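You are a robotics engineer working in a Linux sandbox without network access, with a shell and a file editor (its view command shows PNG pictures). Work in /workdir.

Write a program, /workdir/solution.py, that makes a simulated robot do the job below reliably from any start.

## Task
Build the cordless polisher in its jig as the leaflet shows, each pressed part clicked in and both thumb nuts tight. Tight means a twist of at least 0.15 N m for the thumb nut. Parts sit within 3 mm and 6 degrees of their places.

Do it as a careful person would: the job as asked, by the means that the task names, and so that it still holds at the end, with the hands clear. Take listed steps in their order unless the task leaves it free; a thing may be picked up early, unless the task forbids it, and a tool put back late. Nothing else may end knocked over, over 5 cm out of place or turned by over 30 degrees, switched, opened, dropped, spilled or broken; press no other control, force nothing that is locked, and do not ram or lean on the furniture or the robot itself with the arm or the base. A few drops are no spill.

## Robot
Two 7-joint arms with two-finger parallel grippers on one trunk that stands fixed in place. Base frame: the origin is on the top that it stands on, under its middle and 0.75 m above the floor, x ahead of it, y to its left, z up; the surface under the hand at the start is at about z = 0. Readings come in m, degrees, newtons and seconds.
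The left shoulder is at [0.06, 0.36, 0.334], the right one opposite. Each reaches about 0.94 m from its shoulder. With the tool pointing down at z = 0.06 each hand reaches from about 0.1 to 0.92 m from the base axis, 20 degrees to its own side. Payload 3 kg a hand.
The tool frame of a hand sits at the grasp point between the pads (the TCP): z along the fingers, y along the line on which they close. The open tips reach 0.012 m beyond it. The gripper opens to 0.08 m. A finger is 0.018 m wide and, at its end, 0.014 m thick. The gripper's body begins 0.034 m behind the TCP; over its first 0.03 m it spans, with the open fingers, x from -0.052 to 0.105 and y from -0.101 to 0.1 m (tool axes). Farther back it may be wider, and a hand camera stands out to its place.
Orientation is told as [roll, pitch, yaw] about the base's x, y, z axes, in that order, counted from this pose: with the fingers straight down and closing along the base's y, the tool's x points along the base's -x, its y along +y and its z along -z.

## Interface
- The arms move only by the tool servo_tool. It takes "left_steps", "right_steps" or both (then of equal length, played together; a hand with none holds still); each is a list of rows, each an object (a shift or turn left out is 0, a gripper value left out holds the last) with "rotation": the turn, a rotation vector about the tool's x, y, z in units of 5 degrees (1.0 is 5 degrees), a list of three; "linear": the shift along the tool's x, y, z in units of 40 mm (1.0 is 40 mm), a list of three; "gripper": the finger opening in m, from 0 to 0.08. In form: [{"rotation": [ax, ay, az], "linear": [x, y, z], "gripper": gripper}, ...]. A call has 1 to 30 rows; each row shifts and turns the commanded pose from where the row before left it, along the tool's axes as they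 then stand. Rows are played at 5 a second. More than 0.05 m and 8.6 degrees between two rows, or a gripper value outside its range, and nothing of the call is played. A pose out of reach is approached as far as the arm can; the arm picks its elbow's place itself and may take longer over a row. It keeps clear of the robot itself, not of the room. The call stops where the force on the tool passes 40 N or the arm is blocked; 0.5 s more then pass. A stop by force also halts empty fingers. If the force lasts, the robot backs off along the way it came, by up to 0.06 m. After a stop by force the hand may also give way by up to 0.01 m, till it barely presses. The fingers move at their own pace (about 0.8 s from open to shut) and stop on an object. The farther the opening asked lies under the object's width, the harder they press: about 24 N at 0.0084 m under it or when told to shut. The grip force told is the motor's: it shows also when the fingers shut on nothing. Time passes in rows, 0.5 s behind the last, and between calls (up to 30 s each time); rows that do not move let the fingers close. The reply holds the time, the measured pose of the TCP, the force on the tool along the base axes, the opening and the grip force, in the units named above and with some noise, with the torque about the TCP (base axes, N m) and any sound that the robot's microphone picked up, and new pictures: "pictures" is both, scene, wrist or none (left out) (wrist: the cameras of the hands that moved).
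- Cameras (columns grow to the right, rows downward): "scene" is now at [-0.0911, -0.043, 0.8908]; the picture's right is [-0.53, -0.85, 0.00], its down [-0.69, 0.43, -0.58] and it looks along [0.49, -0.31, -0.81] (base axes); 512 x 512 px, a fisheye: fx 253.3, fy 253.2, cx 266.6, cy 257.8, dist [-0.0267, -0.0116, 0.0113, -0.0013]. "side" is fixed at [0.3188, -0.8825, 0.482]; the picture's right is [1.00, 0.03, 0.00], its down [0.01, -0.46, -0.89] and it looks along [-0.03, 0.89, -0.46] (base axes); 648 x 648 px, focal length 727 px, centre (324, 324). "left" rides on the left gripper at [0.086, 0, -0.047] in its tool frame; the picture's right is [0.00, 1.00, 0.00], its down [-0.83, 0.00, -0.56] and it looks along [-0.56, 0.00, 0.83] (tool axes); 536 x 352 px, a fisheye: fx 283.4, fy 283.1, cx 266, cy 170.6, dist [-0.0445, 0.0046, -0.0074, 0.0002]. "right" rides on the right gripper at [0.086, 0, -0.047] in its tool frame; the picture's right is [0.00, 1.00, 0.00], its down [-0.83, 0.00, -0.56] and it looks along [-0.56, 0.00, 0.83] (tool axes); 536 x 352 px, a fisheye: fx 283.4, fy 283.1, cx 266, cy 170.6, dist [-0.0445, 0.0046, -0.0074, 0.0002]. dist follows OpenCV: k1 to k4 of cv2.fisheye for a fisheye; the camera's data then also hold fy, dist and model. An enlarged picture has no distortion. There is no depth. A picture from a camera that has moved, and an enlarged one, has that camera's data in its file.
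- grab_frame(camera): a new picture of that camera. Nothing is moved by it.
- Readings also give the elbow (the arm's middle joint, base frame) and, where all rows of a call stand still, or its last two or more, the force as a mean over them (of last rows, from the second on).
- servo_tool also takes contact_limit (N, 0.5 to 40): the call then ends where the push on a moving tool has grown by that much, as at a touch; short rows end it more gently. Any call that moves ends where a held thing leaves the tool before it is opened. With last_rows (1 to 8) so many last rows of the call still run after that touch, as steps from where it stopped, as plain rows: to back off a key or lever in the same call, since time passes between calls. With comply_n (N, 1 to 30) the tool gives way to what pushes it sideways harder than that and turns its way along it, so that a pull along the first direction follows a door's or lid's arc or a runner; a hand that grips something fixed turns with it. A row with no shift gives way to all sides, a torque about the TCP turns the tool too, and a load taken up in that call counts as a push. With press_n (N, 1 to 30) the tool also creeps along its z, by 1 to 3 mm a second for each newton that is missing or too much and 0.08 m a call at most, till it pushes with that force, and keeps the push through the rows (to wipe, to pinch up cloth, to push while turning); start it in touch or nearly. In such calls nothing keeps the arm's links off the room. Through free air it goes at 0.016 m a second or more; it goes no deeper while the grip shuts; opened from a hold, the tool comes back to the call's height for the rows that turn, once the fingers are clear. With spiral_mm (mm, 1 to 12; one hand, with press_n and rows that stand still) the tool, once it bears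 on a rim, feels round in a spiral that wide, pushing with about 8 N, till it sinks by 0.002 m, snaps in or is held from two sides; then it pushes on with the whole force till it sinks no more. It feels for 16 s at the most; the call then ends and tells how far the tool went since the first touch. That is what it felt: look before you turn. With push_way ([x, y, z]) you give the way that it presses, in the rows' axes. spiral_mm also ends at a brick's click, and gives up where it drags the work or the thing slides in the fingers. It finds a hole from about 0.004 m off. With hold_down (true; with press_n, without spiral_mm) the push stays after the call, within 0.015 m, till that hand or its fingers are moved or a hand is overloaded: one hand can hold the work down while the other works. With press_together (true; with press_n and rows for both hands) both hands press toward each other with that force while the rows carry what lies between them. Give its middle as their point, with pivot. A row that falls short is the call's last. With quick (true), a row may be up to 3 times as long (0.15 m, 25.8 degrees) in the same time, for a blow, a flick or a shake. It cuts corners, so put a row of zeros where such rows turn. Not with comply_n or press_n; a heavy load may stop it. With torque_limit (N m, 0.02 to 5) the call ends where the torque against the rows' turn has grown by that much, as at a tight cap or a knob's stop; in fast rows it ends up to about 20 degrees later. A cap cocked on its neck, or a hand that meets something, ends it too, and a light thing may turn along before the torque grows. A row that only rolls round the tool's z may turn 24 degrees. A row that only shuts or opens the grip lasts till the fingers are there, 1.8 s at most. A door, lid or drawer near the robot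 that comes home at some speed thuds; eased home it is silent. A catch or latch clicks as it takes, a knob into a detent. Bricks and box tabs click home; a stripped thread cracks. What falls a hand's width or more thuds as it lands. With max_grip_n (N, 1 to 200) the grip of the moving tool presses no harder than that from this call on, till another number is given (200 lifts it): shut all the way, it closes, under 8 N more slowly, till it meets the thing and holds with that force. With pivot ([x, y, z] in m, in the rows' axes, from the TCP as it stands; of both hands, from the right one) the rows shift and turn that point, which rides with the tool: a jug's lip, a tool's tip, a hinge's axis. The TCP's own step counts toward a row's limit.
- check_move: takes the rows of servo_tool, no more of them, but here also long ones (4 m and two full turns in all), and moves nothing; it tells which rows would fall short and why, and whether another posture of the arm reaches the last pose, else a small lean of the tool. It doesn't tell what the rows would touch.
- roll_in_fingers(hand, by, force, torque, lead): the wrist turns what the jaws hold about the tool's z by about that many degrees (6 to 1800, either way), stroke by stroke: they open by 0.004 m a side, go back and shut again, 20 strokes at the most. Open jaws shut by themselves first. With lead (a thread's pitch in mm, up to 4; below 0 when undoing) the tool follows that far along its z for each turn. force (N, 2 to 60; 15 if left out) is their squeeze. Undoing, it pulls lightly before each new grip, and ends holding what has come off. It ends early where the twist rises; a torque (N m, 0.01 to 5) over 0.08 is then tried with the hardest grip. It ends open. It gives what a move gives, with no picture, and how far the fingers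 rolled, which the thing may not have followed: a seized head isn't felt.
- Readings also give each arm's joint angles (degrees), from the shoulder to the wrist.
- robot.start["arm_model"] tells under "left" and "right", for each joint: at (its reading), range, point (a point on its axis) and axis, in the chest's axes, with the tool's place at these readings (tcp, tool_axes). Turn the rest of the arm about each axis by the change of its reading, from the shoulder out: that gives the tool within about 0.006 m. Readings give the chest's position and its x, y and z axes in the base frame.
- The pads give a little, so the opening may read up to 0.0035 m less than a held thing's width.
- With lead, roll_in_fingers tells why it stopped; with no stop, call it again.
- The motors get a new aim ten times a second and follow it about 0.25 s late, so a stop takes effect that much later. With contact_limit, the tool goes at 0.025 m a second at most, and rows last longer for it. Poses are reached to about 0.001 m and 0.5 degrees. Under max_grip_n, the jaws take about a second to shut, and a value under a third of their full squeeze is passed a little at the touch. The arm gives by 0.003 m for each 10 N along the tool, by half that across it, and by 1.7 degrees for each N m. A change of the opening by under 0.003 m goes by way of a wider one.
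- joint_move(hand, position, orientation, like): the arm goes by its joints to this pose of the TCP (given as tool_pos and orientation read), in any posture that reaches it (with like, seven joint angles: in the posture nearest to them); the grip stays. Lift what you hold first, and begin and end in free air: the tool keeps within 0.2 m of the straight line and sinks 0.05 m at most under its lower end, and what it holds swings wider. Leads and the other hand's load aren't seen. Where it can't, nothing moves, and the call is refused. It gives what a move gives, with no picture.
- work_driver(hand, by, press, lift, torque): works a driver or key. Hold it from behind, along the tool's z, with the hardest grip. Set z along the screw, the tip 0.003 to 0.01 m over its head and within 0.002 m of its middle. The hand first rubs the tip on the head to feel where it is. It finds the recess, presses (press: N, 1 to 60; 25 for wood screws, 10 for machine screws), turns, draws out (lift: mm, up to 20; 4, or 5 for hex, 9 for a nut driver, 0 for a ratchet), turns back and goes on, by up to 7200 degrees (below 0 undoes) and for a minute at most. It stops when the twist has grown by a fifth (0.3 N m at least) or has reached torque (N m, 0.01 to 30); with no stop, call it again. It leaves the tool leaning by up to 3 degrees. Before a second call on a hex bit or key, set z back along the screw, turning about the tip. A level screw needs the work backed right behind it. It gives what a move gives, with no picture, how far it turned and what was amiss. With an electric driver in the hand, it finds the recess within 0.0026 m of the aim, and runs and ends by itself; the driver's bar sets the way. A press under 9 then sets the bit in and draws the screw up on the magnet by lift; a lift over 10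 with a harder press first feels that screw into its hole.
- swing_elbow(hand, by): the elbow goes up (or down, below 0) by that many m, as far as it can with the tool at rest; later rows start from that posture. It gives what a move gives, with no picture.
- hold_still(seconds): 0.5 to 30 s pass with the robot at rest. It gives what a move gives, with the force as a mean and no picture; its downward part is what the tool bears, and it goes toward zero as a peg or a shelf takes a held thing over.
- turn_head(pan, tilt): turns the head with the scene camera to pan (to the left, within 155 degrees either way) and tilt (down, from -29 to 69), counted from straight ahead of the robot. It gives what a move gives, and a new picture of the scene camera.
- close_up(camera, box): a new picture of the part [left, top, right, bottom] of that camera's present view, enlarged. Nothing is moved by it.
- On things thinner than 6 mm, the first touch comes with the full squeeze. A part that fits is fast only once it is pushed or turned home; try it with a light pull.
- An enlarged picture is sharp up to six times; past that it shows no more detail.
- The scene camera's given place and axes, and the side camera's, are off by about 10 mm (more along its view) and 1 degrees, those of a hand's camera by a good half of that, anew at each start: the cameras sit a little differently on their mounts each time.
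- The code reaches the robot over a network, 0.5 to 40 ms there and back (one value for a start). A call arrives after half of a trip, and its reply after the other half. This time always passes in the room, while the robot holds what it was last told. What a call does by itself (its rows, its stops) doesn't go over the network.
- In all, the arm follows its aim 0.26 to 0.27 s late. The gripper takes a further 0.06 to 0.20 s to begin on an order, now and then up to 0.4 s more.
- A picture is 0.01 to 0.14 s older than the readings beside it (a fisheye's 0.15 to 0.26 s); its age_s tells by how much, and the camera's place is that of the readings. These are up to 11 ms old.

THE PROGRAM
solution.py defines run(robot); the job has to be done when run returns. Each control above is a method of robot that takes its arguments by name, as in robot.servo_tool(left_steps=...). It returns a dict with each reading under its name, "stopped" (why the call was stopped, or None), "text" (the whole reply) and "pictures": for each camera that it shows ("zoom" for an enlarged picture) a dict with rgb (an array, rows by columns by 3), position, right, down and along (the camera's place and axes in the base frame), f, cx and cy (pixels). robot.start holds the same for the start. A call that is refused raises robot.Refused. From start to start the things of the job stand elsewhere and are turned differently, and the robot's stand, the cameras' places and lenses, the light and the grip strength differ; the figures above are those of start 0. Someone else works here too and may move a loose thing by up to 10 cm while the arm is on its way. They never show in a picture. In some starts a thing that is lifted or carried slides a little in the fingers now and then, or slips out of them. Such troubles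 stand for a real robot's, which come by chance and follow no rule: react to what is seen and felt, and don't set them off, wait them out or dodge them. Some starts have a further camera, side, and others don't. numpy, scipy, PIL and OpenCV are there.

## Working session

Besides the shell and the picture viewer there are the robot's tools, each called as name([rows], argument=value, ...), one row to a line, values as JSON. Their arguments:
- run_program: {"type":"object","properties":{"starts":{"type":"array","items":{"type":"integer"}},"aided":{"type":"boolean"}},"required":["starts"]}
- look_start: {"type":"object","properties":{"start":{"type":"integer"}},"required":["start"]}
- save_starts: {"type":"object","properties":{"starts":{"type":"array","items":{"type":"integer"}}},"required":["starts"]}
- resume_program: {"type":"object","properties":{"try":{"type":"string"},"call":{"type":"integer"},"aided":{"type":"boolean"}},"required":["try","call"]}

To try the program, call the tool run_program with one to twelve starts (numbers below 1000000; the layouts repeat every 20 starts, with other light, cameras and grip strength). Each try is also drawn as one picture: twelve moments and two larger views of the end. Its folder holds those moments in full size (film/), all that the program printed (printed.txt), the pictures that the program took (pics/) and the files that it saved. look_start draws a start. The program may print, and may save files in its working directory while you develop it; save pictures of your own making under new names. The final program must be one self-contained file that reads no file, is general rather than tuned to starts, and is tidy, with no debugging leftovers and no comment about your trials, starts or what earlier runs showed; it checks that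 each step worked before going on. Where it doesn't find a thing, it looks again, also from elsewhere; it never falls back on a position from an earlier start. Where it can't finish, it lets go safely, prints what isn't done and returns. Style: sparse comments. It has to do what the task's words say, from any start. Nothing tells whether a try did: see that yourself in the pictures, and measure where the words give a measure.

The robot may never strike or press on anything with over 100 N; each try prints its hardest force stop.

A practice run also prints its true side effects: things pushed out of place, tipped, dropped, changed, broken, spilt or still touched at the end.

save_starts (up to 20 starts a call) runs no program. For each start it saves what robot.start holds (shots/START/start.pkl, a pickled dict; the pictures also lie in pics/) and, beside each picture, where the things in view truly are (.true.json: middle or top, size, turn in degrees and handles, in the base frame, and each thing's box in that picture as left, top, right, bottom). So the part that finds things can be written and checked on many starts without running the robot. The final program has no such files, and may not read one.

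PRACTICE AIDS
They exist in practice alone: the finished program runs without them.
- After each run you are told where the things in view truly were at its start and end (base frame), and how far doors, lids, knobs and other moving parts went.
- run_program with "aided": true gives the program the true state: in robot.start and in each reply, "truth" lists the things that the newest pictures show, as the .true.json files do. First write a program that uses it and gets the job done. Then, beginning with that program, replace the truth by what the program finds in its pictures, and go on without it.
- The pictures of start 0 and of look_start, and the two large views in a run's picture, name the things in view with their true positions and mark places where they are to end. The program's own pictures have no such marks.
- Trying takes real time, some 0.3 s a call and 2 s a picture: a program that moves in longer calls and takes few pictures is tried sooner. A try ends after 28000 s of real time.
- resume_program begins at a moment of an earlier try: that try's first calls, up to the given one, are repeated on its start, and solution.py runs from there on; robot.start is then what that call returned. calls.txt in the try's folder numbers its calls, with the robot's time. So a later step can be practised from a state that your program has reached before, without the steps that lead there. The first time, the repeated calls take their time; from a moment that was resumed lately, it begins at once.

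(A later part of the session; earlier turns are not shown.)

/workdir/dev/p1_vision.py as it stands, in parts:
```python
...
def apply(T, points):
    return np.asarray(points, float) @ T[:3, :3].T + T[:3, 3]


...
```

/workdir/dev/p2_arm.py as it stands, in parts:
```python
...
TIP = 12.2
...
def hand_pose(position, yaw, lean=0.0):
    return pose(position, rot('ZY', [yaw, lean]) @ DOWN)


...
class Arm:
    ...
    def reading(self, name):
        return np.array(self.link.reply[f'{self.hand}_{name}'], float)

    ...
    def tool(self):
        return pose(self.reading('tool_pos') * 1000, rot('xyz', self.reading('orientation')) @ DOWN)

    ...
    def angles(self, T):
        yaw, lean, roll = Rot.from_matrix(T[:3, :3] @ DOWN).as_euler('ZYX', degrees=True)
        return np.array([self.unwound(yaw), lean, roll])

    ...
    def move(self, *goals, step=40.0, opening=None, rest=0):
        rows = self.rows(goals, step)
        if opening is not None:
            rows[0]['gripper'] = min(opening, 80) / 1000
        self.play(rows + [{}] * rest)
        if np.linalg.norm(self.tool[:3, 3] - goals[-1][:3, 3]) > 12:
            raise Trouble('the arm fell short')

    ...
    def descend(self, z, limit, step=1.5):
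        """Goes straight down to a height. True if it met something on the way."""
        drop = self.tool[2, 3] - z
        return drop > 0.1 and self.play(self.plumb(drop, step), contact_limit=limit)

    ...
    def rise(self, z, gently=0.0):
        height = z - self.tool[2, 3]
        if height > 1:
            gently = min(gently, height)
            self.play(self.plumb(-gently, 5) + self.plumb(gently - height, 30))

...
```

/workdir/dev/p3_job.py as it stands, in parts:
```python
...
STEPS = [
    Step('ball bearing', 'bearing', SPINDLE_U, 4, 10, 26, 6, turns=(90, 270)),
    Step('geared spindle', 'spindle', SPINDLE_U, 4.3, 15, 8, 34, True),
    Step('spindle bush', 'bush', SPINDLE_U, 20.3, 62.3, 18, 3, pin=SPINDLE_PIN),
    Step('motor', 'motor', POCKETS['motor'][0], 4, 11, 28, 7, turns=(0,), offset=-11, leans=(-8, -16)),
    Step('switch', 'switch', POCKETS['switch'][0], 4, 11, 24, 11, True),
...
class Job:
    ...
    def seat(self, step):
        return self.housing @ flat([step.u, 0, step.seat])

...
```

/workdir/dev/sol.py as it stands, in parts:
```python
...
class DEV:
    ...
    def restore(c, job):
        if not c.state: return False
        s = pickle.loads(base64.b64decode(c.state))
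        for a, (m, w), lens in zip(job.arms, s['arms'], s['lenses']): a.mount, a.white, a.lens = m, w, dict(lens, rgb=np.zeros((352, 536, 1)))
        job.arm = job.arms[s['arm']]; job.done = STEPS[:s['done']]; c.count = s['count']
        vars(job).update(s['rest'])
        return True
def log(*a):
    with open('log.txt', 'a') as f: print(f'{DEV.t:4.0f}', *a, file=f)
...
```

```bash
cd /workdir; sed -n 548,566p runs/025_start18/calls.txt; cat dev/tv.py; cat dev/exp.py dev/build.py; sed -n 215,512p dev/p1_vision.py
```

```text
548 839.1 s servo_tool
549 839.9 s servo_tool
550 840.6 s servo_tool
551 841.4 s servo_tool
552 843.1 s servo_tool
553 844.1 s servo_tool
554 845.5 s servo_tool
555 847.0 s servo_tool
556 848.1 s servo_tool
557 849.5 s servo_tool
558 849.8 s close_up
559 851.4 s servo_tool
560 852.1 s servo_tool
561 852.9 s servo_tool
562 855.5 s servo_tool
563 856.5 s servo_tool
564 858.1 s servo_tool
565 858.8 s servo_tool
566 859.6 s servo_tool
import sys,glob,pickle,time; sys.path.insert(0,'/workdir/dev')
from p1_vision import *
from mont import mont
np.set_printoptions(suppress=True,precision=2,linewidth=200)
def ld(f,mount=np.zeros(6),white=None):
    p=pickle.load(open(f,'rb')); t=p.get('tcp'); 
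    if t is not None and abs(t).max()<5: t=t*1000
    v=View(p,t,mount,white); v.name=f.split('/')[-1][:-4]; return v
def desc(T): return f"{T[:3,3]} {heading(T):.2f}"
def draw(v,shape,T,im=None,crop=False):
    im=v.lens['rgb'][...,::-1].copy() if im is None else im
    m=Match(v,shape,T,.5); s=m.support(T); uv=v.project(apply(T,m.points)); k=1
    if crop and len(uv):
        c=(uv.min(0)+uv.max(0))/2; h=np.ptp(uv,axis=0).max()/2+12; k=268/h
        im=cv2.warpAffine(im,np.array([[k,0,268-k*c[0]],[0,k,268-k*c[1]]]),(536,536),flags=cv2.INTER_CUBIC); uv=(uv-c)*k+268
    for u,w in zip(uv,s): cv2.circle(im,(int(u[0]*16),int(u[1]*16)),24 if crop else 16,(0,255,0) if w>.5 else (255,0,255),-1,cv2.LINE_AA,4)
    return im
TRUE=dict(bearing=(307,155),spindle=(232,155),bush=(227,215),motor=(227,280),ring=(227,355),speed=(307,215),switch=(307,270),battery=(302,355),wheel=(209,60),button=(209,-120),nut=(227,-210),nut2=(227,-265),plate=(230,-345),pad=(230,-430),lid=(316,-327))
def recs(run):
    out=[]
    with open(f'/workdir/runs/{run}/views.pkl','rb') as f:
        while True:
            try: out.append(pickle.load(f))
            except EOFError: break
    return out
def mk(r,mount=None,white=None):
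    v=View(dict(r['lens'],rgb=cv2.imdecode(r['jpg'],1)),r['tcp'],r['mount'] if mount is None else mount,r['white'] if white is None else white); v.r=r; v.name=f"{r['call']} {r['tag'][0]}"; return v
def bgr(v): return v.lens['rgb'][...,::-1].copy()
def dataset(kinds=None):
    """kind -> [(view, true pose)] of loose parts"""
    C=pickle.load(open('/workdir/dev/cal3.pkl','rb')); C4=pickle.load(open('/workdir/dev/cal4.pkl','rb')); D={k:[] for k in SHAPES}
    for f in sorted(glob.glob('/workdir/runs/006_start0/[RL]_*_[ab].pkl')):
        h,n,ab=f.split('/')[-1][:-4].split('_'); k='lid' if n[:3]=='top' else n
        D[k].append((ld(f,C[h][0],C[h][2]),flat(np.r_[TRUE[k],6],90)))
    for s in (1,2,3,4):
        nuts=0
        for r in recs(f'021_start{s}'):
            if r['tag'][0]=='inspect' and (s,r['hand'])!=(4,'right'):
                k=r['tag'][1]; key=k
                if k=='nut': key='nut2' if nuts else 'nut'; nuts+=1
                D[k].append((mk(r,C4[s,r['hand']][0]),flat(np.r_[TRUE[key],6],90)))
    return D
"""exp.py file : dev build with run() replaced by the file's"""
import sys,subprocess
subprocess.run([sys.executable,'/workdir/dev/build.py','dev']+sys.argv[2:])
s=open('/workdir/solution.py').read()+open(sys.argv[1]).read()
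compile(s,'x','exec'); open('/workdir/solution.py','w').write(s)
"""build.py dev|final [run_dir step_index]"""
import sys,re,pickle,base64,json
D='/workdir/dev/'
src=''.join(open(D+f).read() for f in ('p1_vision.py','p2_arm.py','p3_job.py'))
if sys.argv[1]=='final':
    src=''.join(l for l in src.splitlines(True) if '#DEV' not in l).replace('          self.begin()','        self.begin()')
else:
    src+=open(D+'p0_dev.py').read()
    if len(sys.argv)>2:
        run=sys.argv[2]; S=[]
        with open(run+'/states.pkl','rb') as f:
            while True:
                try: S.append(pickle.load(f))
                except EOFError: break
        call,s=[x for x in S if x[1]['done']==int(sys.argv[3])][0]
        import glob
        st=run.split('_start')[1].strip('/'); first=sorted(glob.glob(f'/workdir/runs/*_start{st}/pics/000_left.json'))[-1]
        s['lenses']=[json.load(open(first.replace('left',h))) for h in ('left','right')]
        src+=f'DEV.state = {base64.b64encode(pickle.dumps(s))!r}\n'
        src=src.replace("link.robot.start['pictures'][hand]","None")
        print('resume at call',call)
open('/workdir/solution.py','w').write(src)
open('/workdir/dev/sol.py','w').write(src)
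compile(src,'solution.py','exec')
    uv = np.clip(uv, -5, 5000).astype(np.float32)
    return cv2.remap(image, uv[..., 0], uv[..., 1], cv2.INTER_LINEAR, borderMode=cv2.BORDER_REPLICATE)


def to_pixels(lens, d):
    x, y, z = d[..., 0], d[..., 1], d[..., 2]
    if lens.get('model') == 'fisheye':
        r = np.hypot(x, y) + 1e-9
        t = np.arctan2(r, z)
        scale = t * (1 + sum(k * t ** (2 * i + 2) for i, k in enumerate(lens['dist']))) / r
    else:
        scale = 1 / np.maximum(z, 1.0)
    return np.stack([lens['cx'] + lens['f'] * scale * x, lens['cy'] + lens.get('fy', lens['f']) * scale * y], -1)


class View:
    """A picture with its camera. `mount` corrects the camera's place and axes, `white` is the mat's colour."""

    def __init__(self, picture, tcp=None, mount=np.zeros(6), white=None):
        self.lens = picture
        axes = Rot.from_matrix(np.stack([picture[k] for k in ('right', 'down', 'along')], 1)).as_matrix()
        self.tool = None if tcp is None else pose(tcp, axes @ CAMERA_AXES.T)
        self.given = pose(np.array(picture['position']) * 1000 if tcp is None else apply(self.tool, CAMERA_AT), axes)
        self.remount(mount)
        self.white = white
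        self.image = cv2.GaussianBlur(np.sqrt(picture['rgb'].astype(np.float32) / 255), (0, 0), 1.0)
        self.noise = float(np.median(np.linalg.norm(np.diff(self.image, axis=1), axis=2)))

    def remount(self, mount):
        self.camera = nudged(self.given, mount, self.given[:3, :3])

    def project(self, points):
        return to_pixels(self.lens, (points - self.camera[:3, 3]) @ self.camera[:3, :3])

    def holds(self, uv, margin=2):
        return ((uv > margin) & (uv < np.array(self.image.shape[1::-1]) - 1 - margin)).all(-1)

    def scale(self, point):
        return self.lens['f'] / max((point - self.camera[:3, 3]) @ self.camera[:3, 2], 20)

    def colours(self, points):
        uv = self.project(points)
        uv = uv[self.holds(uv)]
        return sample(self.image, uv[None])[0] ** 2 if len(uv) else np.zeros((0, 3))

    def share(self, points, colour):
        rgb = self.colours(points)
        return float(likeness(rgb[None] / self.white, colour).mean()) if len(rgb) else 0.0

    def plan(self, corner, size, z, density):
        """The picture laid flat on the plane at height z, and where it has data."""
        x, y = np.meshgrid(corner[0] + np.arange(size) / density, corner[1] + np.arange(size) / density)
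        uv = self.project(np.stack([x, y, np.full_like(x, z)], -1))
        blur = 0.4 * self.scale(np.r_[corner + size / density / 2, z]) / density
        image = cv2.GaussianBlur(self.image, (0, 0), min(blur, 4)) if blur > 1 else self.image
        return sample(image, uv), self.holds(uv).astype(np.float32)


# ---------------------------------------------------------------- fitting shapes to edges

class Match:
    """For each edge point of a shape, the nearest picture edge across it."""

    def __init__(self, view, shape, T, reach):
        edges = shape.edges(view, T)
        self.view, self.scale = view, view.scale(T[:3, 3] + 10 * T[:3, 2])
        reach = max(reach * self.scale, 2.0)
        uv = view.project(apply(T, edges[:, :3]))
        inside = view.holds(uv, reach + 2)
        self.seen = inside.mean()
        self.points, uv = edges[inside, :3], uv[inside]
        along = view.project(apply(T, self.points + 0.1 * edges[inside, 3:])) - uv
        along /= np.linalg.norm(along, axis=1, keepdims=True) + 1e-12
        self.normal = along[:, ::-1] * [1, -1]
        self.target, self.weight = uv, np.zeros(len(uv))
        if not len(uv):
            return
        s = np.arange(-np.ceil(reach) - 1, np.ceil(reach) + 1.01, 0.5)
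        line = uv[:, None] + s[None, :, None] * self.normal[:, None]
        strip = sum(sample(view.image, line + k * along[:, None]) for k in (-2, 0, 2)) / 3
        slope, s = strip[:, 2:] - strip[:, :-2], s[1:-1]
        slope = np.linalg.norm(slope, axis=2) if shape.tint is None else slope @ shape.tint
        a, b, c = slope[:, :-2], slope[:, 1:-1], slope[:, 2:]
        merit = ((b >= a) & (b > c)) * np.sqrt(np.maximum(b, 0)) * np.exp(-0.5 * (s[1:-1] / (0.6 * reach)) ** 2)
        best = np.arange(len(uv)), merit.argmax(1)
        a, b, c = a[best], b[best], c[best]
        shift = s[1:-1][best[1]] + 0.25 * (a - c) / np.minimum(a - 2 * b + c, -1e-9)
        self.weight = (merit[best] > 0) * np.clip(b / (2 * view.noise + 0.003) - 0.7, 0, 1)
        self.target = uv + np.where(self.weight > 0, shift, 0)[:, None] * self.normal

    def errors(self, T):
        """Distances from the edges, in units of what a good fit may leave."""
        off = ((self.view.project(apply(T, self.points)) - self.target) * self.normal).sum(1)
        return off / np.hypot(0.5, 0.12 * self.scale)

    def fit(self):
        return self.weight.sum() / max(len(self.weight), 1) * self.seen

    def support(self, T):
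        return self.weight * np.clip(2.5 - abs(self.errors(T)), 0, 1)


def solve(errors, weights, x, spread, soft):
    """A few robust Gauss-Newton steps; `spread` is how far each parameter is expected to lie from zero."""
    free = np.flatnonzero(spread)
    prior = np.diag(1.0 / np.asarray(spread, float)[free] ** 2)
    x = x.copy()
    for _ in range(3):
        e = errors(x)
        J = np.stack([(errors(x + 0.01 * np.eye(len(x))[i]) - e) / 0.01 for i in free], 1)
        w = weights / (1 + (e / soft) ** 2)
        x[free] -= np.linalg.solve(J.T @ (J * w[:, None]) + prior, J.T @ (w * e) + prior @ x[free])
    return x


def fit(views, shape, T, spread, reaches=(2.5, 1.8, 1.2, 0.8, 0.5, 0.5), axes=np.eye(3)):
    """Moves a shape onto the edges in the views. Gives its pose and the share of its edges that were found."""
    x = np.zeros(6)
    for reach in reaches:
        matches = [Match(view, shape, nudged(T, x, axes), reach) for view in views]
        if max(m.seen for m in matches) < 0.15:
            return T, 0.0
        x = solve(lambda x: np.concatenate([m.errors(nudged(T, x, axes)) for m in matches]),
                  np.concatenate([m.weight for m in matches]), x, spread, 1 + 2 * (reach - 0.5))
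    T = nudged(T, x, axes)
    return T, float(np.concatenate([m.support(T) for m in matches]).mean())


def calibrate(views, poses, z=None):
    """Finds a hand camera's mount together with the housing, from the housing's pose in each single view."""
    T = flat(np.mean([p[:3, 3] for p in poses], 0), heading(poses[0]))
    T[2, 3] = T[2, 3] if z is None else z
    x, spread = np.zeros(12), [6, 6, 6, 0.8, 0.8, 0.8, 50, 50, 8 * (z is None), 0, 0, 20]
    for view in views:
        view.remount(x[:6])
    for reach in (0.8, 1.5, 1.0, 0.7, 0.5, 0.5):
        matches = [Match(view, HOUSING, p, reach) for view, p in zip(views, poses)]

        def errors(x):
            for view in views:
                view.remount(x[:6])
            return np.concatenate([m.errors(nudged(T, x[6:])) for m in matches])
        for soft in (1000, 5, 1) if not x.any() else (1,):
            x = solve(errors, np.concatenate([m.weight for m in matches]), x, spread, soft)
        errors(x)
        poses = [nudged(T, x[6:])] * len(views)
    return x[:6], poses[0], [float(m.support(poses[0]).mean()) for m in matches]


# ---------------------------------------------------------------- searching

def stamp(points, values, yaw, density, half):
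    kernel = np.zeros((2 * half + 1, 2 * half + 1), np.float32)
    i, j = np.round(points[:, :2] @ rot('z', yaw)[:2, :2].T * density).astype(int).T + half
    np.add.at(kernel, (j, i), values)
    return kernel


def peaks(score, count, apart):
    tops = score == cv2.dilate(score, np.ones((apart, apart), np.uint8))
    j, i = np.nonzero(tops & (score > 0))
    order = np.argsort(-score[j, i])[:count]
    return zip(j[order], i[order])


def scan(view, shape, middle, reach, count=4):
    """Likely poses of a part standing within reach of `middle`, at that height, best first."""
    radius = max(np.hypot(*rim[:, :2].T).max() for rim in shape.rims)
    density = 1.5 if reach < 50 or radius < 20 and not shape.period else 0.8
    half, size = int(radius * density) + 2, int(2 * (reach + radius) * density)
    corner = middle[:2] - size / density / 2
    fields = {}
    for z in {rim[0, 2] for rim in shape.rims}:
        image, valid = view.plan(corner, size, middle[2] + z, density)
        gx, gy = (cv2.Sobel(image, -1, *d, scale=0.125) for d in ((1, 0), (0, 1)))
        gain = valid / ((gx * gx + gy * gy).sum(2) + 0.02 ** 2)
        fields[z] = (gy * gy - gx * gx).sum(2) * gain, -2 * (gx * gy).sum(2) * gain
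    image, valid = view.plan(corner, size, middle[2] + shape.face[0, 2], density)
    colour = likeness(image ** 2 / view.white, shape.colour) * valid
    yaws = np.arange(0, shape.period, min(10, 120 / radius / density)) if shape.period else [0.0]
    best, best_yaw = np.zeros((size, size), np.float32), np.zeros((size, size))

    def gather(field, points, values, yaw):
        return cv2.filter2D(field, -1, stamp(points, values, yaw, density, half), borderType=cv2.BORDER_CONSTANT)
    for yaw in yaws:
        score = 0
        for z, (cos, sin) in fields.items():
            rims = [rim for rim in shape.rims if rim[0, 2] == z]
            weight = np.concatenate([np.full(len(rim), 1 / len(rim) / len(shape.rims)) for rim in rims])
            rims = np.vstack(rims)
            twice = 2 * (np.arctan2(rims[:, 4], rims[:, 3]) + np.radians(yaw))
            score = score + gather(cos, rims, weight * np.cos(twice), yaw) + gather(sin, rims, weight * np.sin(twice), yaw)
        score *= 0.15 + gather(colour, shape.face, 1 / len(shape.face), yaw)
        best_yaw[score > best] = yaw
        best = np.maximum(best, score)
    return [flat(np.r_[corner + np.array([i, j]) / density, middle[2]], best_yaw[j, i])
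            for j, i in peaks(best, count, 9)]


def lid_guesses(view, middle, reach):
    """Poses of the top shell that put its holes on dark spots."""
    spots = np.array([T[:3, 3] for T in scan(view, HOLE, middle, reach + 130, 14)]).reshape(-1, 3)
    holes = np.array([[u, 0, 0] for u, _ in HOLES])
    guesses = []
    for a, b in permutations(spots, 2):
        for i, j in ((0, 1), (1, 2), (2, 3), (1, 3), (3, 4)):
            span = holes[i, 0] - holes[j, 0]
            if abs(np.linalg.norm(a - b) - span) < 1 + 0.04 * span:
                way = (a - b) / np.linalg.norm(a - b)
                T = flat((a + b - way * (holes[i, 0] + holes[j, 0])) / 2, np.degrees(np.arctan2(way[1], way[0])))
                off = np.linalg.norm(apply(T, holes)[:, None] - spots, axis=2).min(1)
                guesses.append((np.clip(1.3 - off / 4, 0, 1).sum() + view.share(apply(T, SHAPES['lid'].face), 'black'), T))
    return [T for _, T in sorted(guesses, key=lambda g: -g[0])[:4]]


def appearance(view, kind, T):
    """How well the colours at a pose suit a part."""
    shape = SHAPES[kind]
    suit = min(1.0, view.share(apply(T, shape.face), shape.colour) / 0.5)
    if kind == 'motor':
        top = apply(T, fill(30, 12, 22, 4))
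        suit *= view.share(top, 'grey') - 0.5 * view.share(top, 'black')
    return suit


def find(view, kind, middle, reach, expected=None):
    """Candidates for a part near `middle` as (merit, pose), best first."""
    shape = SHAPES[kind]
    guesses = lid_guesses(view, middle, reach) if kind == 'lid' else scan(view, shape, middle, reach)
    found = []
    for T in guesses + ([] if expected is None else [expected]):
        if appearance(view, kind, T) > 0.3:
            T, support = fit([view], shape, T, [5, 5, 0, 0, 0, 8 if shape.period else 0])
            seen = Match(view, shape, T, 0.5).seen
            found.append((support * appearance(view, kind, T) * min(1, seen / (0.5 if kind == 'lid' else 0.95)), T))
    return sorted(found, key=lambda f: -f[0])


def find_in_space(views, kind, middles, reach, expected=()):
    """Candidates for a part that may stand at any height and lean, from two views, as (merit, pose)."""
    shape, found = SHAPES[kind], []
    top, turn = shape.face[0, 2] * UP, 8 * bool(shape.period)

    def promising(poses, count):
        rated = [(min(appearance(view, kind, T) * Match(view, shape, T, 1.5).fit() for view in views), T) for T in poses]
        return sorted(rated, key=lambda start: -start[0])[:count]

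    def judged(T, lean):
        T, support = fit(views, shape, T, [5, 5, 5, lean, lean, turn])
        return support * min(appearance(view, kind, T) for view in views), T
    starts = promising(expected, 2)
    for view, middle in product(views, middles):
        for T in lid_guesses(view, middle, reach) if kind == 'lid' else scan(view, shape, middle, reach):
            ray = T[:3, 3] + top - view.camera[:3, 3]
            starts += promising([moved(T, ray * rise / ray[2]) for rise in range(-9, 19, 3)], 1)
    for _, T in sorted(starts, key=lambda start: -start[0])[:10]:
        tries = [judged(T, 0), judged(T, 10)]
        if max(merit for merit, _ in tries + found) < 0.8:
            leans = [rot('ZY', [a, 22]) @ rot('z', -a) for a in range(0, 360, 60)]
            tries += [judged(pose(T[:3, 3] + top - lean @ top, lean @ T[:3, :3]), 10) for lean in leans]
        found.append(max(tries, key=lambda t: t[0] + 0.04 * (tilt(t[1]) < 0.1)))
    return sorted(found, key=lambda f: -f[0])


def find_housing(view, guess, reach=35, density=1.2):
    """The housing's pose in one view of a hand camera, trying both ends, and how well it fits."""
    size, half = int(2 * (145 + reach) * density), int(145 * density)
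    corner = guess[:2, 3] - size / density / 2
    lines, tries = HOUSING.lines, []
    for dz in (-12, -6, 0, 6, 12):
        image, valid = view.plan(corner, size, guess[2, 3] + 12 + dz, density)
        gx, gy = (np.tanh(cv2.Sobel((image @ HOUSING.tint).astype(np.float32), -1, *d) * 4) * valid
                  for d in ((1, 0), (0, 1)))
        for yaw in heading(guess) + np.r_[-4.5:4.6:1.5, 175.5:184.6:1.5]:
            tx, ty = (lines[:, 3:5] @ rot('z', yaw)[:2, :2].T).T
            score = sum(cv2.matchTemplate(g, stamp(lines, v, yaw, density, half), cv2.TM_CCORR)
                        for g, v in ((gx, -ty), (gy, tx)))
            _, top, _, at = cv2.minMaxLoc(score)
            tries.append((top, flat(np.r_[corner + (np.array(at) + half) / density, guess[2, 3] + dz], yaw)))
    fits = [fit([view], HOUSING, T, [5, 5, 8, 1, 1, 3], (1.8, 1.5, 1.2, 0.8, 0.5))
            for _, T in sorted(tries, key=lambda t: -t[0])[:3]]
    return max(fits, key=lambda f: f[1])


def spot_housing(view):
    """The rough pose of the long orange shell in a head picture, or None."""
    corner, density = np.array([0.0, -500.0]), 0.5
    image, valid = view.plan(corner, 500, 17, density)
    rgb = image ** 2
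    mask = (likeness(rgb / np.median(rgb, axis=(0, 1)) * np.median(rgb), 'orange') * valid > 0.75).astype(np.uint8)
    mask = cv2.morphologyEx(mask, cv2.MORPH_CLOSE, np.ones((3, 3), np.uint8))
    found = []
    for contour in cv2.findContours(mask, cv2.RETR_EXTERNAL, cv2.CHAIN_APPROX_SIMPLE)[0]:
        middle, sides, angle = cv2.minAreaRect(contour)
        misfit = abs(max(sides) / density - 278) / 40 + abs(min(sides) / density - 62) / 25
        if misfit < 1.3 and cv2.contourArea(contour) > 0.65 * sides[0] * sides[1]:
            found.append((misfit, flat(np.r_[corner + np.array(middle) / density, 5], angle + 90 * (sides[0] < sides[1]))))
    return min(found, key=lambda f: f[0])[1] if found else None
```

```bash
cd /workdir; ls runs/025_start18/pics | head -5; cp -r dev dev_bak2; cat > /tmp/x.py <<'EOF'

def run(robot):
    job = Job(robot); DEV.restore(job)
    arm = job.arm; step = STEPS[13]; job.done = STEPS[:14]
    top = apply(job.seat(step), [0, 0, step.height + TIP])
    yaw = arm.angles(arm.tool)[0]
    rng = np.random.default_rng(0)
    def show(tagname):
        r = job.link.reply
        log(tagname, (arm.tool[:3, 3] - top), 'gap %.1f' % arm.gap, arm.reading('force'), (r['stopped'] or '')[:170])
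    show('start')
    arm.descend(top[2] - 6, 10); show('same')
    log(job.link.reply['text'])
    for i in range(60):
        style = i % 3
        opening, sink = ((0, 0), (18, 5.8), (0, 0))[style]
        arm.rise(top[2] + 6)
        goal = hand_pose(top + np.r_[rng.normal(0, 0.5, 2), 6], yaw)
        arm.move(goal, opening=opening, rest=2)
        arm.descend(top[2] - 6 - sink, 10, 1.5 if style < 2 else 0.75); show(f'style{style}')
    arm.rise(200)
EOF
python dev/exp.py /tmp/x.py runs/025_start18 13
```

```text
000_left.json
000_left.png
000_right.json
000_right.png
000_scene.json
resume at call 514
```

resume_program(try="025_start18", call=561, aided=true)

```text
start 18: the program crashed; ended at 915 s after 12 calls; force stops 0; side effects: none; picture: runs/026_start18/film.png
truly, at the start (base frame, m): ball bearing middle [0.307, 0.155, 0.012], turned -90.0 degrees; spindle bush middle [0.227, 0.215, 0.012], turned -90.0 degrees; motor middle [0.227, 0.285, 0.017], turned -90.0 degrees; battery pack middle [0.302, 0.355, 0.016], turned -90.0 degrees; top shell middle [0.316, -0.327, 0.018], turned -90.0 degrees; balance ring middle [0.227, 0.355, 0.012], turned -90.0 degrees; geared spindle middle [0.232, 0.155, 0.035], turned -90.0 degrees; speed control middle [0.307, 0.215, 0.028], turned -90.0 degrees; switch middle [0.307, 0.27, 0.028], turned -90.0 degrees; thumb nut middle [0.227, -0.21, 0.012], turned -90.0 degrees; thumb nut middle [0.227, -0.265, 0.012], turned -90.0 degrees; speed wheel middle [0.209, 0.06, 0.012], turned -90.0 degrees; power button middle [0.209, -0.12, 0.012], turned -90.0 degrees; backing plate middle [0.23, -0.345, 0.02], turned -90.0 degrees; polishing pad middle [0.23, -0.43, 0.017], turned -90.0 degrees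; white helmet right vent slider middle [0.702, -0.182, 0.246], slid to -0.0 (shut 0.0, open 0.009)
truly, at the end (base frame, m): ball bearing middle [0.272, 0.08, 0.016], turned 45.0 degrees; spindle bush middle [0.272, 0.081, 0.032], turned -115.0 degrees; motor middle [0.273, 0.039, 0.021], turned -90.0 degrees; battery pack middle [0.272, -0.107, 0.02], turned -90.0 degrees; top shell middle [0.272, -0.03, 0.031], turned -90.0 degrees; balance ring middle [0.272, 0.08, 0.049], turned -152.0 degrees; geared spindle middle [0.272, 0.08, 0.039], turned -120.0 degrees; speed control middle [0.272, -0.029, 0.032], turned -91.0 degrees; switch middle [0.272, -0.056, 0.032], turned -90.0 degrees; thumb nut middle [0.272, 0.002, 0.049], turned 49.0 degrees; thumb nut middle [0.272, -0.153, 0.049], turned 43.0 degrees; speed wheel middle [0.079, 0.028, 0.006], turned 66.0 degrees; power button middle [0.282, -0.063, 0.051], turned 52.0 degrees; backing plate middle [0.272, 0.08, 0.07], turned -46.0 degrees; polishing pad middle [0.23, -0.43, 0.017], turned -90.0 degrees; polisher housing middle [0.272, -0.029, 0.03], turned -90.0 degrees
truly, parts that move: white helmet right vent slider slides from 0 (shut) to 9 (open) mm: -0 at the start, -0 to -0 on the way, -0 at the end; red helmet right vent slider slides from 0 (shut) to 9 (open) mm: -0 at the start, -0 to -0 on the way, -0 at the end
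Traceback (most recent call last):
  File "solution.py", line 1509, in run
    arm.move(goal, opening=opening, rest=2)
    ~~~~~~~~^^^^^^^^^^^^^^^^^^^^^^^^^^^^^^^
  File "solution.py", line 643, in move
    raise Trouble('the arm fell short')
<run_path>.Trouble: the arm fell short
```

```bash
cd /workdir; cat runs/026_start18/log.txt | cut -c1-250 | head -30; sed -i 's/arm = job.arm; step/arm = job.arm = job.arms[0]; step/' /tmp/x.py; python dev/exp.py /tmp/x.py runs/025_start18 13
```

```text
   0 start [ -72.57 -880.09  404.4 ] gap 0.3 [-0.1  0.4  0.1] 
 911 same [ -73.77 -879.69   -6.6 ] gap 0.3 [-0.5 -0.2  0.5] 
 911 t: 911.0
left_tool_pos: [0.2724, 0.0793, 0.106]
left_orientation: [0.1, 0.1, -90.5]
left_force: [0.2, 0.0, 0.4]
left_moment: [-0.02, -0.01, -0.01]
left_finger_gap: 0.0
left_gripper_force: 19.4
left_joint angles: [-11.3, -6.1, 68.8, 164.3, 17.6, 18.8, -49.8]
left_elbow: [0.0698, 0.2837, 0.6538]
right_tool_pos: [0.199, -0.7994, 0.0888]
right_orientation: [0.0, 0.1, 0.2]
right_force: [-0.5, -0.2, 0.5]
right_moment: [0.01, 0.0, -0.03]
right_finger_gap: 0.0003
right_gripper_force: 20.5
right_joint angles: [40.9, -30.7, -119.8, 140.8, -52.0, 34.4, -36.4]
right_elbow: [-0.0416, -0.5433, 0.5863]
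right joints allow a turn about the tool's z of: [180.0, -180.0]
chest position: [0.0001, -0.0001, 0.3339]
chest axes: [[1.0, 0.0, 0.0], [0.0, 1.0, 0.0], [0.0, 0.0, 1.0]]
head pan, tilt: [0.0, 66.9]
resume at call 514
```

resume_program(try="025_start18", call=561, aided=true)

```text
start 18: the program ran to its end; ended at 1122 s after 182 calls; force stops 1, the hardest at 103 N; side effects: none; picture: runs/027_start18/film.png
truly, at the start (base frame, m): ball bearing middle [0.307, 0.155, 0.012], turned -90.0 degrees; spindle bush middle [0.227, 0.215, 0.012], turned -90.0 degrees; motor middle [0.227, 0.285, 0.017], turned -90.0 degrees; battery pack middle [0.302, 0.355, 0.016], turned -90.0 degrees; top shell middle [0.316, -0.327, 0.018], turned -90.0 degrees; balance ring middle [0.227, 0.355, 0.012], turned -90.0 degrees; geared spindle middle [0.232, 0.155, 0.035], turned -90.0 degrees; speed control middle [0.307, 0.215, 0.028], turned -90.0 degrees; switch middle [0.307, 0.27, 0.028], turned -90.0 degrees; thumb nut middle [0.227, -0.21, 0.012], turned -90.0 degrees; thumb nut middle [0.227, -0.265, 0.012], turned -90.0 degrees; speed wheel middle [0.209, 0.06, 0.012], turned -90.0 degrees; power button middle [0.209, -0.12, 0.012], turned -90.0 degrees; backing plate middle [0.23, -0.345, 0.02], turned -90.0 degrees; polishing pad middle [0.23, -0.43, 0.017], turned -90.0 degrees; white helmet right vent slider middle [0.702, -0.182, 0.246], slid to -0.0 (shut 0.0, open 0.009)
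truly, at the end (base frame, m): top shell middle [0.272, -0.031, 0.031], turned -90.0 degrees; balance ring middle [0.273, 0.079, 0.049], turned -152.0 degrees; switch middle [0.272, -0.057, 0.032], turned -90.0 degrees; thumb nut middle [0.272, 0.001, 0.049], turned 49.0 degrees; thumb nut middle [0.272, -0.154, 0.049], turned 43.0 degrees; speed wheel middle [0.079, 0.028, 0.006], turned 66.0 degrees; power button middle [0.283, -0.064, 0.051], turned 51.0 degrees; backing plate middle [0.273, 0.079, 0.07], turned -43.0 degrees; polishing pad middle [0.23, -0.43, 0.017], turned -90.0 degrees; polisher housing middle [0.272, -0.03, 0.03], turned -90.0 degrees; polisher board middle [0.272, -0.03, 0.009], turned -90.0 degrees; chin strap ring middle [0.451, 0.095, 0.005], turned -90.0 degrees; tissue scrap middle [0.521, -0.007, 0.004]; polisher leaflet middle [0.468, 0.375, 0.133], turned -90.0 degrees; red helmet chin strap middle [0.579, 0.181, 0.011]; paper cup middle [0.414, -0.227, 0.028], turned -90.0 degrees
truly, parts that move: white helmet right vent slider slides from 0 (shut) to 9 (open) mm: -0 at the start, -0 to -0 on the way, -0 at the end
```

```bash
cd /workdir; grep -vE "^(left|right|chest|head|t:)" runs/027_start18/log.txt | cut -c1-230 | head -80
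```

```text
   0 start [-0.27 -0.89 10.6 ] gap 0.0 [-0.6  0.7 -0.4] 
 853 same [ 0.03 -1.59  0.3 ] gap 0.0 [0.  0.1 3.1] stopped in row 10 (left hand): the force on the tool changed by as much as was asked; the commanded pose now lies on the row's line, as far along as the tool got
 853 t: 853.3
stopped in row 10 (left hand): the force on the tool changed by as much as was asked; the commanded pose now lies on the row's line, as far along as the tool got
 857 style0 [ 0.73 -1.59  0.1 ] gap 0.0 [-0.7 -0.2  1.4] stopped in row 6 (left hand): the force on the tool changed by as much as was asked; the commanded pose now lies on the row's line, as far along as the tool got
 862 style1 [-1.27 -0.79 -5.8 ] gap 18.2 [-0.7  0.9  3. ] stopped in row 11 (left hand): the force on the tool changed by as much as was asked; the commanded pose now lies on the row's line, as far along as the tool got
 867    STOP servo_tool stopped in row 14 (left hand): the force on the tool passed its limit at 103 N (the readings are from after the stop); the commanded pose is now the measured one
 867 style2 [ 1.43 -0.69  0.6 ] gap 1.2 [-3.9  3.6 -0.9] stopped in row 14 (left hand): the force on the tool passed its limit at 103 N (the readings are from after the stop); the commanded pose is now the measured one
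 871 style0 [ 0.73 -0.09  0.1 ] gap 0.0 [-0.3  1.3  4.2] stopped in row 8 (left hand): the force on the tool changed by as much as was asked; the commanded pose now lies on the row's line, as far along as the tool got
 876 style1 [ 0.33 -2.29 -6.  ] gap 18.1 [-0.9 -0.2  2. ] stopped in row 11 (left hand): the force on the tool changed by as much as was asked; the commanded pose now lies on the row's line, as far along as the tool got
 880 style2 [ 1.83 -1.39  0.  ] gap 0.0 [-0.8  0.1  5.3] stopped in row 11 (left hand): the force on the tool changed by as much as was asked; the commanded pose now lies on the row's line, as far along as the tool got
 884 style0 [ 0.03 -0.89  0.1 ] gap 0.0 [ 0.7 -0.1  3.1] stopped in row 8 (left hand): the force on the tool changed by as much as was asked; the commanded pose now lies on the row's line, as far along as the tool got
 889 style1 [ 0.43 -0.59 -5.8 ] gap 18.5 [-0.9  1.   4.5] stopped in row 10 (left hand): the force on the tool changed by as much as was asked; the commanded pose now lies on the row's line, as far along as the tool got
 894 style2 [-0.07 -0.99  0.1 ] gap 0.0 [-0.4 -0.6  1.8] stopped in row 14 (left hand): the force on the tool changed by as much as was asked; the commanded pose now lies on the row's line, as far along as the tool got
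 898 style0 [ 1.23 -1.19  0.1 ] gap 0.0 [-0.2  0.2  1.7] stopped in row 6 (left hand): the force on the tool changed by as much as was asked; the commanded pose now lies on the row's line, as far along as the tool got
 902 style1 [-2.27  0.11 -5.8 ] gap 18.2 [ 1.2 -0.4  1.6] stopped in row 10 (left hand): the force on the tool changed by as much as was asked; the commanded pose now lies on the row's line, as far along as the tool got
 907 style2 [ 0.43 -2.09  0.1 ] gap 0.0 [-0.1  0.3  1.9] stopped in row 12 (left hand): the force on the tool changed by as much as was asked; the commanded pose now lies on the row's line, as far along as the tool got
 911 style0 [ 1.03 -2.29  0.  ] gap 0.0 [-0.8 -0.1  4.6] stopped in row 7 (left hand): the force on the tool changed by as much as was asked; the commanded pose now lies on the row's line, as far along as the tool got
 916 style1 [ 0.63 -1.59 -6.  ] gap 18.6 [-1.3  0.8  5.1] stopped in row 10 (left hand): the force on the tool changed by as much as was asked; the commanded pose now lies on the row's line, as far along as the tool got
 921 style2 [ 0.43 -0.09  0.2 ] gap 0.2 [-0.1  0.7  2.6] stopped in row 13 (left hand): the force on the tool changed by as much as was asked; the commanded pose now lies on the row's line, as far along as the tool got
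 924 style0 [ 0.03 -0.89  0.1 ] gap 0.2 [0.2 0.8 4.6] stopped in row 7 (left hand): the force on the tool changed by as much as was asked; the commanded pose now lies on the row's line, as far along as the tool got
 929 style1 [ 1.53  0.51 -5.8 ] gap 18.4 [0.4 0.1 0.8] stopped in row 10 (left hand): the force on the tool changed by as much as was asked; the commanded pose now lies on the row's line, as far along as the tool got
 934 style2 [ 0.93 -0.89  0.1 ] gap 0.2 [0.3 0.5 4.3] stopped in row 13 (left hand): the force on the tool changed by as much as was asked; the commanded pose now lies on the row's line, as far along as the tool got
 938 style0 [ 0.23 -1.69  0.1 ] gap 0.2 [-1.1  0.6  4.2] stopped in row 8 (left hand): the force on the tool changed by as much as was asked; the commanded pose now lies on the row's line, as far along as the tool got
 942 style1 [ 0.73  0.11 -5.8 ] gap 18.4 [-2.9  1.1  5.8] stopped in row 10 (left hand): the force on the tool changed by as much as was asked; the commanded pose now lies on the row's line, as far along as the tool got
 947 style2 [0.03 0.81 0.1 ] gap 0.1 [-0.6  0.   1.5] stopped in row 12 (left hand): the force on the tool changed by as much as was asked; the commanded pose now lies on the row's line, as far along as the tool got
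 951 style0 [ 1.83 -0.39 -0.1 ] gap 0.1 [-0.1 -0.4  2.4] stopped in row 7 (left hand): the force on the tool changed by as much as was asked; the commanded pose now lies on the row's line, as far along as the tool got
 956 style1 [ 0.23 -0.89 -5.9 ] gap 18.0 [-0.3  0.7  1.9] stopped in row 10 (left hand): the force on the tool changed by as much as was asked; the commanded pose now lies on the row's line, as far along as the tool got
 960 style2 [1.13 2.01 0.1 ] gap 0.0 [ 0.  -0.7  2.4] stopped in row 11 (left hand): the force on the tool changed by as much as was asked; the commanded pose now lies on the row's line, as far along as the tool got
 964 style0 [ 1.73 -0.29 -0.1 ] gap 0.0 [0.1 1.  2.8] stopped in row 8 (left hand): the force on the tool changed by as much as was asked; the commanded pose now lies on the row's line, as far along as the tool got
 969 style1 [-0.67 -0.89 -5.9 ] gap 18.2 [-1.4  0.1  3.2] stopped in row 10 (left hand): the force on the tool changed by as much as was asked; the commanded pose now lies on the row's line, as far along as the tool got
 974 style2 [ 0.23 -2.19  0.  ] gap 0.0 [-0.5  0.6  3.2] stopped in row 12 (left hand): the force on the tool changed by as much as was asked; the commanded pose now lies on the row's line, as far along as the tool got
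 978 style0 [-0.27  0.21 -0.1 ] gap 0.0 [-0.6  0.   3.4] stopped in row 7 (left hand): the force on the tool changed by as much as was asked; the commanded pose now lies on the row's line, as far along as the tool got
 982 style1 [ 0.03 -0.39 -6.1 ] gap 18.1 [-0.6  1.3  3.8] stopped in row 11 (left hand): the force on the tool changed by as much as was asked; the commanded pose now lies on the row's line, as far along as the tool got
 987 style2 [-0.47 -1.29  0.  ] gap 0.2 [-0.5  0.3  3.6] stopped in row 12 (left hand): the force on the tool changed by as much as was asked; the commanded pose now lies on the row's line, as far along as the tool got
 991 style0 [ 0.43 -1.79  0.3 ] gap 0.2 [ 0.4 -0.2  0.4] stopped in row 7 (left hand): the force on the tool changed by as much as was asked; the commanded pose now lies on the row's line, as far along as the tool got
 995 style1 [ 1.33 -1.19 -5.9 ] gap 18.2 [-0.8  1.5  2.8] stopped in row 10 (left hand): the force on the tool changed by as much as was asked; the commanded pose now lies on the row's line, as far along as the tool got
1000 style2 [ 0.83 -0.09  0.  ] gap 0.1 [-0.8  0.1  3.4] stopped in row 12 (left hand): the force on the tool changed by as much as was asked; the commanded pose now lies on the row's line, as far along as the tool got
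1004 style0 [ 0.73 -1.49  0.3 ] gap 0.1 [-0.3 -0.2  1.5] stopped in row 7 (left hand): the force on the tool changed by as much as was asked; the commanded pose now lies on the row's line, as far along as the tool got
1009 style1 [ 0.53  0.31 -6.1 ] gap 18.0 [-1.   0.3  1.2] stopped in row 11 (left hand): the force on the tool changed by as much as was asked; the commanded pose now lies on the row's line, as far along as the tool got
1014 style2 [ 1.33 -0.19  0.1 ] gap 0.2 [ 0.5 -0.2  2.5] stopped in row 12 (left hand): the force on the tool changed by as much as was asked; the commanded pose now lies on the row's line, as far along as the tool got
1018 style0 [ 1.73 -1.09  0.1 ] gap 0.2 [ 0.  -0.3  1.9] stopped in row 8 (left hand): the force on the tool changed by as much as was asked; the commanded pose now lies on the row's line, as far along as the tool got
1022 style1 [ 1.33 -1.19 -5.9 ] gap 18.6 [-0.9  0.9  4.6] stopped in row 11 (left hand): the force on the tool changed by as much as was asked; the commanded pose now lies on the row's line, as far along as the tool got
1027 style2 [ 2.13 -2.29 -0.2 ] gap 0.0 [-0.5  0.9 10.6] stopped in row 12 (left hand): the force on the tool changed by as much as was asked; the commanded pose now lies on the row's line, as far along as the tool got
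1031 style0 [1.13 1.11 0.  ] gap 0.0 [-0.7 -0.1  4.2] stopped in row 6 (left hand): the force on the tool changed by as much as was asked; the commanded pose now lies on the row's line, as far along as the tool got
1036 style1 [-0.67 -1.99 -6.  ] gap 18.1 [ 0.  -0.4  1. ] stopped in row 11 (left hand): the force on the tool changed by as much as was asked; the commanded pose now lies on the row's line, as far along as the tool got
1040 style2 [ 1.63 -0.89  0.  ] gap 0.0 [-0.4 -0.9  1.4] stopped in row 13 (left hand): the force on the tool changed by as much as was asked; the commanded pose now lies on the row's line, as far along as the tool got
1044 style0 [-0.77 -0.29  0.3 ] gap 0.0 [-0.2  0.6  4.5] stopped in row 6 (left hand): the force on the tool changed by as much as was asked; the commanded pose now lies on the row's line, as far along as the tool got
1049 style1 [-0.27  0.51 -5.7 ] gap 18.6 [-1.6 -0.2  2.7] stopped in row 11 (left hand): the force on the tool changed by as much as was asked; the commanded pose now lies on the row's line, as far along as the tool got
1054 style2 [2.03 1.41 0.1 ] gap 0.0 [-0.4 -0.9  2. ] stopped in row 15 (left hand): the force on the tool changed by as much as was asked; the commanded pose now lies on the row's line, as far along as the tool got
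1058 style0 [ 0.03 -1.49  0.1 ] gap 0.0 [-0.2  0.6  3.4] stopped in row 6 (left hand): the force on the tool changed by as much as was asked; the commanded pose now lies on the row's line, as far along as the tool got
1063 style1 [ 0.83 -1.99 -6.  ] gap 18.3 [-1.6 -0.1  3.8] stopped in row 10 (left hand): the force on the tool changed by as much as was asked; the commanded pose now lies on the row's line, as far along as the tool got
1068 style2 [ 0.33 -1.19  0.1 ] gap 0.0 [-0.2 -0.5  1.5] stopped in row 12 (left hand): the force on the tool changed by as much as was asked; the commanded pose now lies on the row's line, as far along as the tool got
1072 style0 [ 1.53 -1.19  0.2 ] gap 0.0 [-0.7  0.9  3.3] stopped in row 8 (left hand): the force on the tool changed by as much as was asked; the commanded pose now lies on the row's line, as far along as the tool got
1076 style1 [ 0.03 -0.39 -5.8 ] gap 18.0 [-0.1  0.7  0.8] stopped in row 10 (left hand): the force on the tool changed by as much as was asked; the commanded pose now lies on the row's line, as far along as the tool got
1081 style2 [ 0.33 -1.79  0.  ] gap 0.0 [ 0.2 -0.5  1.1] stopped in row 13 (left hand): the force on the tool changed by as much as was asked; the commanded pose now lies on the row's line, as far along as the tool got
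1085 style0 [ 1.13 -0.49  0.1 ] gap 0.0 [-0.1  0.2  5.5] stopped in row 6 (left hand): the force on the tool changed by as much as was asked; the commanded pose now lies on the row's line, as far along as the tool got
1090 style1 [ 0.33 -2.49 -6.  ] gap 18.3 [-0.6  0.6  1.1] stopped in row 12 (left hand): the force on the tool changed by as much as was asked; the commanded pose now lies on the row's line, as far along as the tool got
1094 style2 [-2.37 -1.89  0.  ] gap 0.4 [-0.5  0.4  4. ] stopped in row 11 (left hand): the force on the tool changed by as much as was asked; the commanded pose now lies on the row's line, as far along as the tool got
1098 style0 [-0.97  0.51  0.  ] gap 0.4 [0.1 0.6 3.1] stopped in row 7 (left hand): the force on the tool changed by as much as was asked; the commanded pose now lies on the row's line, as far along as the tool got
1103 style1 [-1.47 -0.09 -5.6 ] gap 18.1 [-1.3  0.2  1.6] stopped in row 10 (left hand): the force on the tool changed by as much as was asked; the commanded pose now lies on the row's line, as far along as the tool got
1108 style2 [ 1.33 -1.29  0.  ] gap 0.0 [-0.3 -0.4  2.6] stopped in row 13 (left hand): the force on the tool changed by as much as was asked; the commanded pose now lies on the row's line, as far along as the tool got
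1112 style0 [ 1.33 -0.59  0.3 ] gap 0.0 [-0.7  0.5  0.7] stopped in row 7 (left hand): the force on the tool changed by as much as was asked; the commanded pose now lies on the row's line, as far along as the tool got
1116 style1 [ 3.13 -0.29 -5.9 ] gap 17.8 [-1.  -0.5  0.2] stopped in row 10 (left hand): the force on the tool changed by as much as was asked; the commanded pose now lies on the row's line, as far along as the tool got
1121 style2 [ 0.73 -0.79  0.1 ] gap 0.0 [0.2 0.  1. ] stopped in row 12 (left hand): the force on the tool changed by as much as was asked; the commanded pose now lies on the row's line, as far along as the tool got
```

```bash
cd /workdir; for k in 16 17 18 20 21 22 23 24 25; do echo -n "$k: "; grep -E "==|heard|SPIRAL|entry|seat |tamp" runs/025_start$k/log.txt | awk '{ if ($2=="==") printf "\n   %s %s:", $3,$4; else if ($2=="***") {s=$4; if ($5!="call") s=s $5; printf " <%s>", s} else if ($2=="SPIRAL") printf " SPIRAL"; else if ($2=="entry") printf " e%s", $3; else if ($2=="seat") printf " s%s", ($3=="harder" ? "H" $4 : $3); else if ($2=="tamp") printf " T-%s", $3 }' | grep -E "pop|SPIRAL|T-" | tr '\n' '|' | sed 's/  */ /g'; echo; done
```

```text
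16:  ball bearing: e-2.4 s3.6 T-bearing| motor call: e-4.0 s3.2 T-motor| speed control: e-0.8 <snap> SPIRAL s0.6| power button: e-3.4 <snap,pop> s0.1 T-spindle T-speed T-button| balance ring: e-0.9 <pop> SPIRAL s-0.3 <snap> T-spindle T-wheel T-button| backing plate: e-0.7 <snap,pop> SPIRAL s-1.5 T-plate T-wheel T-button| polishing pad: e-3.9 <snap> s-0.7 T-pad T-wheel T-button|
17:  ball bearing: e-0.4 SPIRAL s3.0 T-bearing| geared spindle: e-0.0 <snap> SPIRAL s-0.3| spindle bush: e-3.8 <pop> <snap> s-0.8 T-spindle| motor call: e0.1 e-4.2 s2.8 T-motor| switch call: e-1.4 <snap> SPIRAL s0.4| power button: e-3.5 <snap,pop> s-0.1 T-spindle T-speed T-button| balance ring: e-0.8 <pop> SPIRAL s0.3 <snap> T-spindle T-wheel T-button| backing plate: e-4.0 <snap,pop> s-0.0 T-plate T-wheel T-button| polishing pad: e-4.4 <snap> s0.0 T-pad T-wheel T-button|
18:  ball bearing: e-2.8 s3.2 T-bearing| spindle bush: e-2.0 <pop> <snap> s-1.2 T-spindle| motor call: e-0.1 e0.0 e0.2 e-0.9 e-4.6 s2.4 T-motor| switch call: e-4.0 s1.6 sH1.4 <snap> T-switch| first thumb: e-0.2 SPIRAL| power button: e-3.2 <snap,pop> s-0.1 T-spindle T-speed T-button| balance ring: e-0.2 <pop> SPIRAL s-0.3 <snap> T-spindle T-wheel T-button| backing plate: <pop> e-4.6 <snap> s0.1 T-plate T-wheel T-button| polishing pad: e-4.1 <snap> s-0.5 T-pad T-wheel T-button|
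20:  ball bearing: e-1.7 s4.1 T-bearing| spindle bush: e-0.7 SPIRAL s-0.8| motor call: e-0.3 e-0.3 e-0.4 e-0.6 e-3.6 s3.5 T-motor| speed control: e0.0 <snap> SPIRAL s0.4| power button: <pop> e-0.7 <snap> SPIRAL s-0.3 T-spindle T-speed T-button| balance ring: <pop> e-4.3 s0.0 <snap> T-spindle T-wheel T-button| backing plate: <pop> e-3.9 <snap> s1.3 T-plate T-plate T-wheel T-button| polishing pad: e-0.1 <snap> SPIRAL s-0.5 T-pad T-wheel T-button|
21:  ball bearing: e-2.5 s3.5 T-bearing| motor call: e-4.1 s2.8 T-motor| switch call: e-0.7 <snap> SPIRAL s0.8| top shell: <pop> e-4.5 s-0.1 <snap> T-spindle T-speed T-switch| power button: e-4.0 <snap,pop> s0.3 T-spindle T-speed T-button| speed wheel: e-1.3 <snap> SPIRAL s-0.3| backing plate: e-3.9 <snap,pop> s0.0 T-plate T-wheel T-button| polishing pad: e-3.6 <snap> s-0.4 T-pad T-wheel T-button|
22:  ball bearing: e-0.1 SPIRAL s1.6 T-bearing| spindle bush: e-3.8 <pop> <snap> s-0.8 T-spindle| motor call: e-5.0 s2.0 T-motor| switch call: e-0.8 <snap> SPIRAL s0.2| power button: e-5.8 <snap,pop> s0.1 T-spindle T-speed T-button| speed wheel: e-1.3 <snap> SPIRAL s-0.2| balance ring: <pop> e-4.2 s0.5 <snap> T-spindle T-wheel T-button| backing plate: <pop> e-1.0 <snap> SPIRAL s-0.8 T-plate T-wheel T-button| polishing pad: e-4.1 <snap> s-0.2 T-pad T-wheel T-button|
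23:  ball bearing: e-1.4 s3.3 T-bearing| geared spindle: e-0.0 <snap> SPIRAL s-0.1| spindle bush: e-5.5 <pop> s-0.8 <snap> T-spindle| motor call: e-4.5 s2.5 T-motor| switch call: e0.1 <snap> SPIRAL s0.2| top shell: <pop> e-4.7 s0.0 <snap> T-spindle T-speed T-switch| power button: <pop> e-1.1 <snap> SPIRAL s0.0 T-spindle T-speed T-button| balance ring: <pop> e-4.0 s-0.1 <snap> T-spindle T-wheel T-button| backing plate: <pop> e-1.0 <snap> SPIRAL s0.0 T-plate T-wheel T-button| polishing pad: e-4.0 <snap> s-0.5 T-pad T-wheel T-button|
24:  ball bearing: e-1.9 s2.9 T-bearing| spindle bush: <pop> e-1.4 <snap> SPIRAL s-0.4 T-spindle| motor call: e-3.1 s2.4 T-motor| switch call: e-1.1 <snap> SPIRAL s-0.1| battery pack: e-0.1 SPIRAL s1.8 T-battery| power button: e-4.1 <snap,pop> s-0.5 T-spindle T-speed T-button| balance ring: e-4.4 <pop> s0.2 <snap> T-spindle T-wheel T-button| backing plate: e-4.1 <pop> <snap> s0.5 T-plate T-wheel T-button| polishing pad: e-3.7 <snap> s0.0 T-pad T-wheel T-button|
25:  ball bearing: e-0.5 SPIRAL s2.3 T-bearing| geared spindle: e-0.2 <snap> SPIRAL s-0.4| motor call: e-4.7 s2.3 T-motor| battery pack: e-2.6 s4.2 T-battery| top shell: e-3.1 s-0.1 <pop> <snap> T-spindle T-speed T-switch| power button: e-3.6 <snap,pop> s-0.6 T-spindle T-speed T-button| balance ring: <pop> e-4.4 s0.1 <snap> T-spindle T-wheel T-button| backing plate: e-3.8 <snap,pop> s0.3 T-plate T-wheel T-button| polishing pad: e-3.5 <snap> s0.0 T-pad T-wheel T-button|
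```

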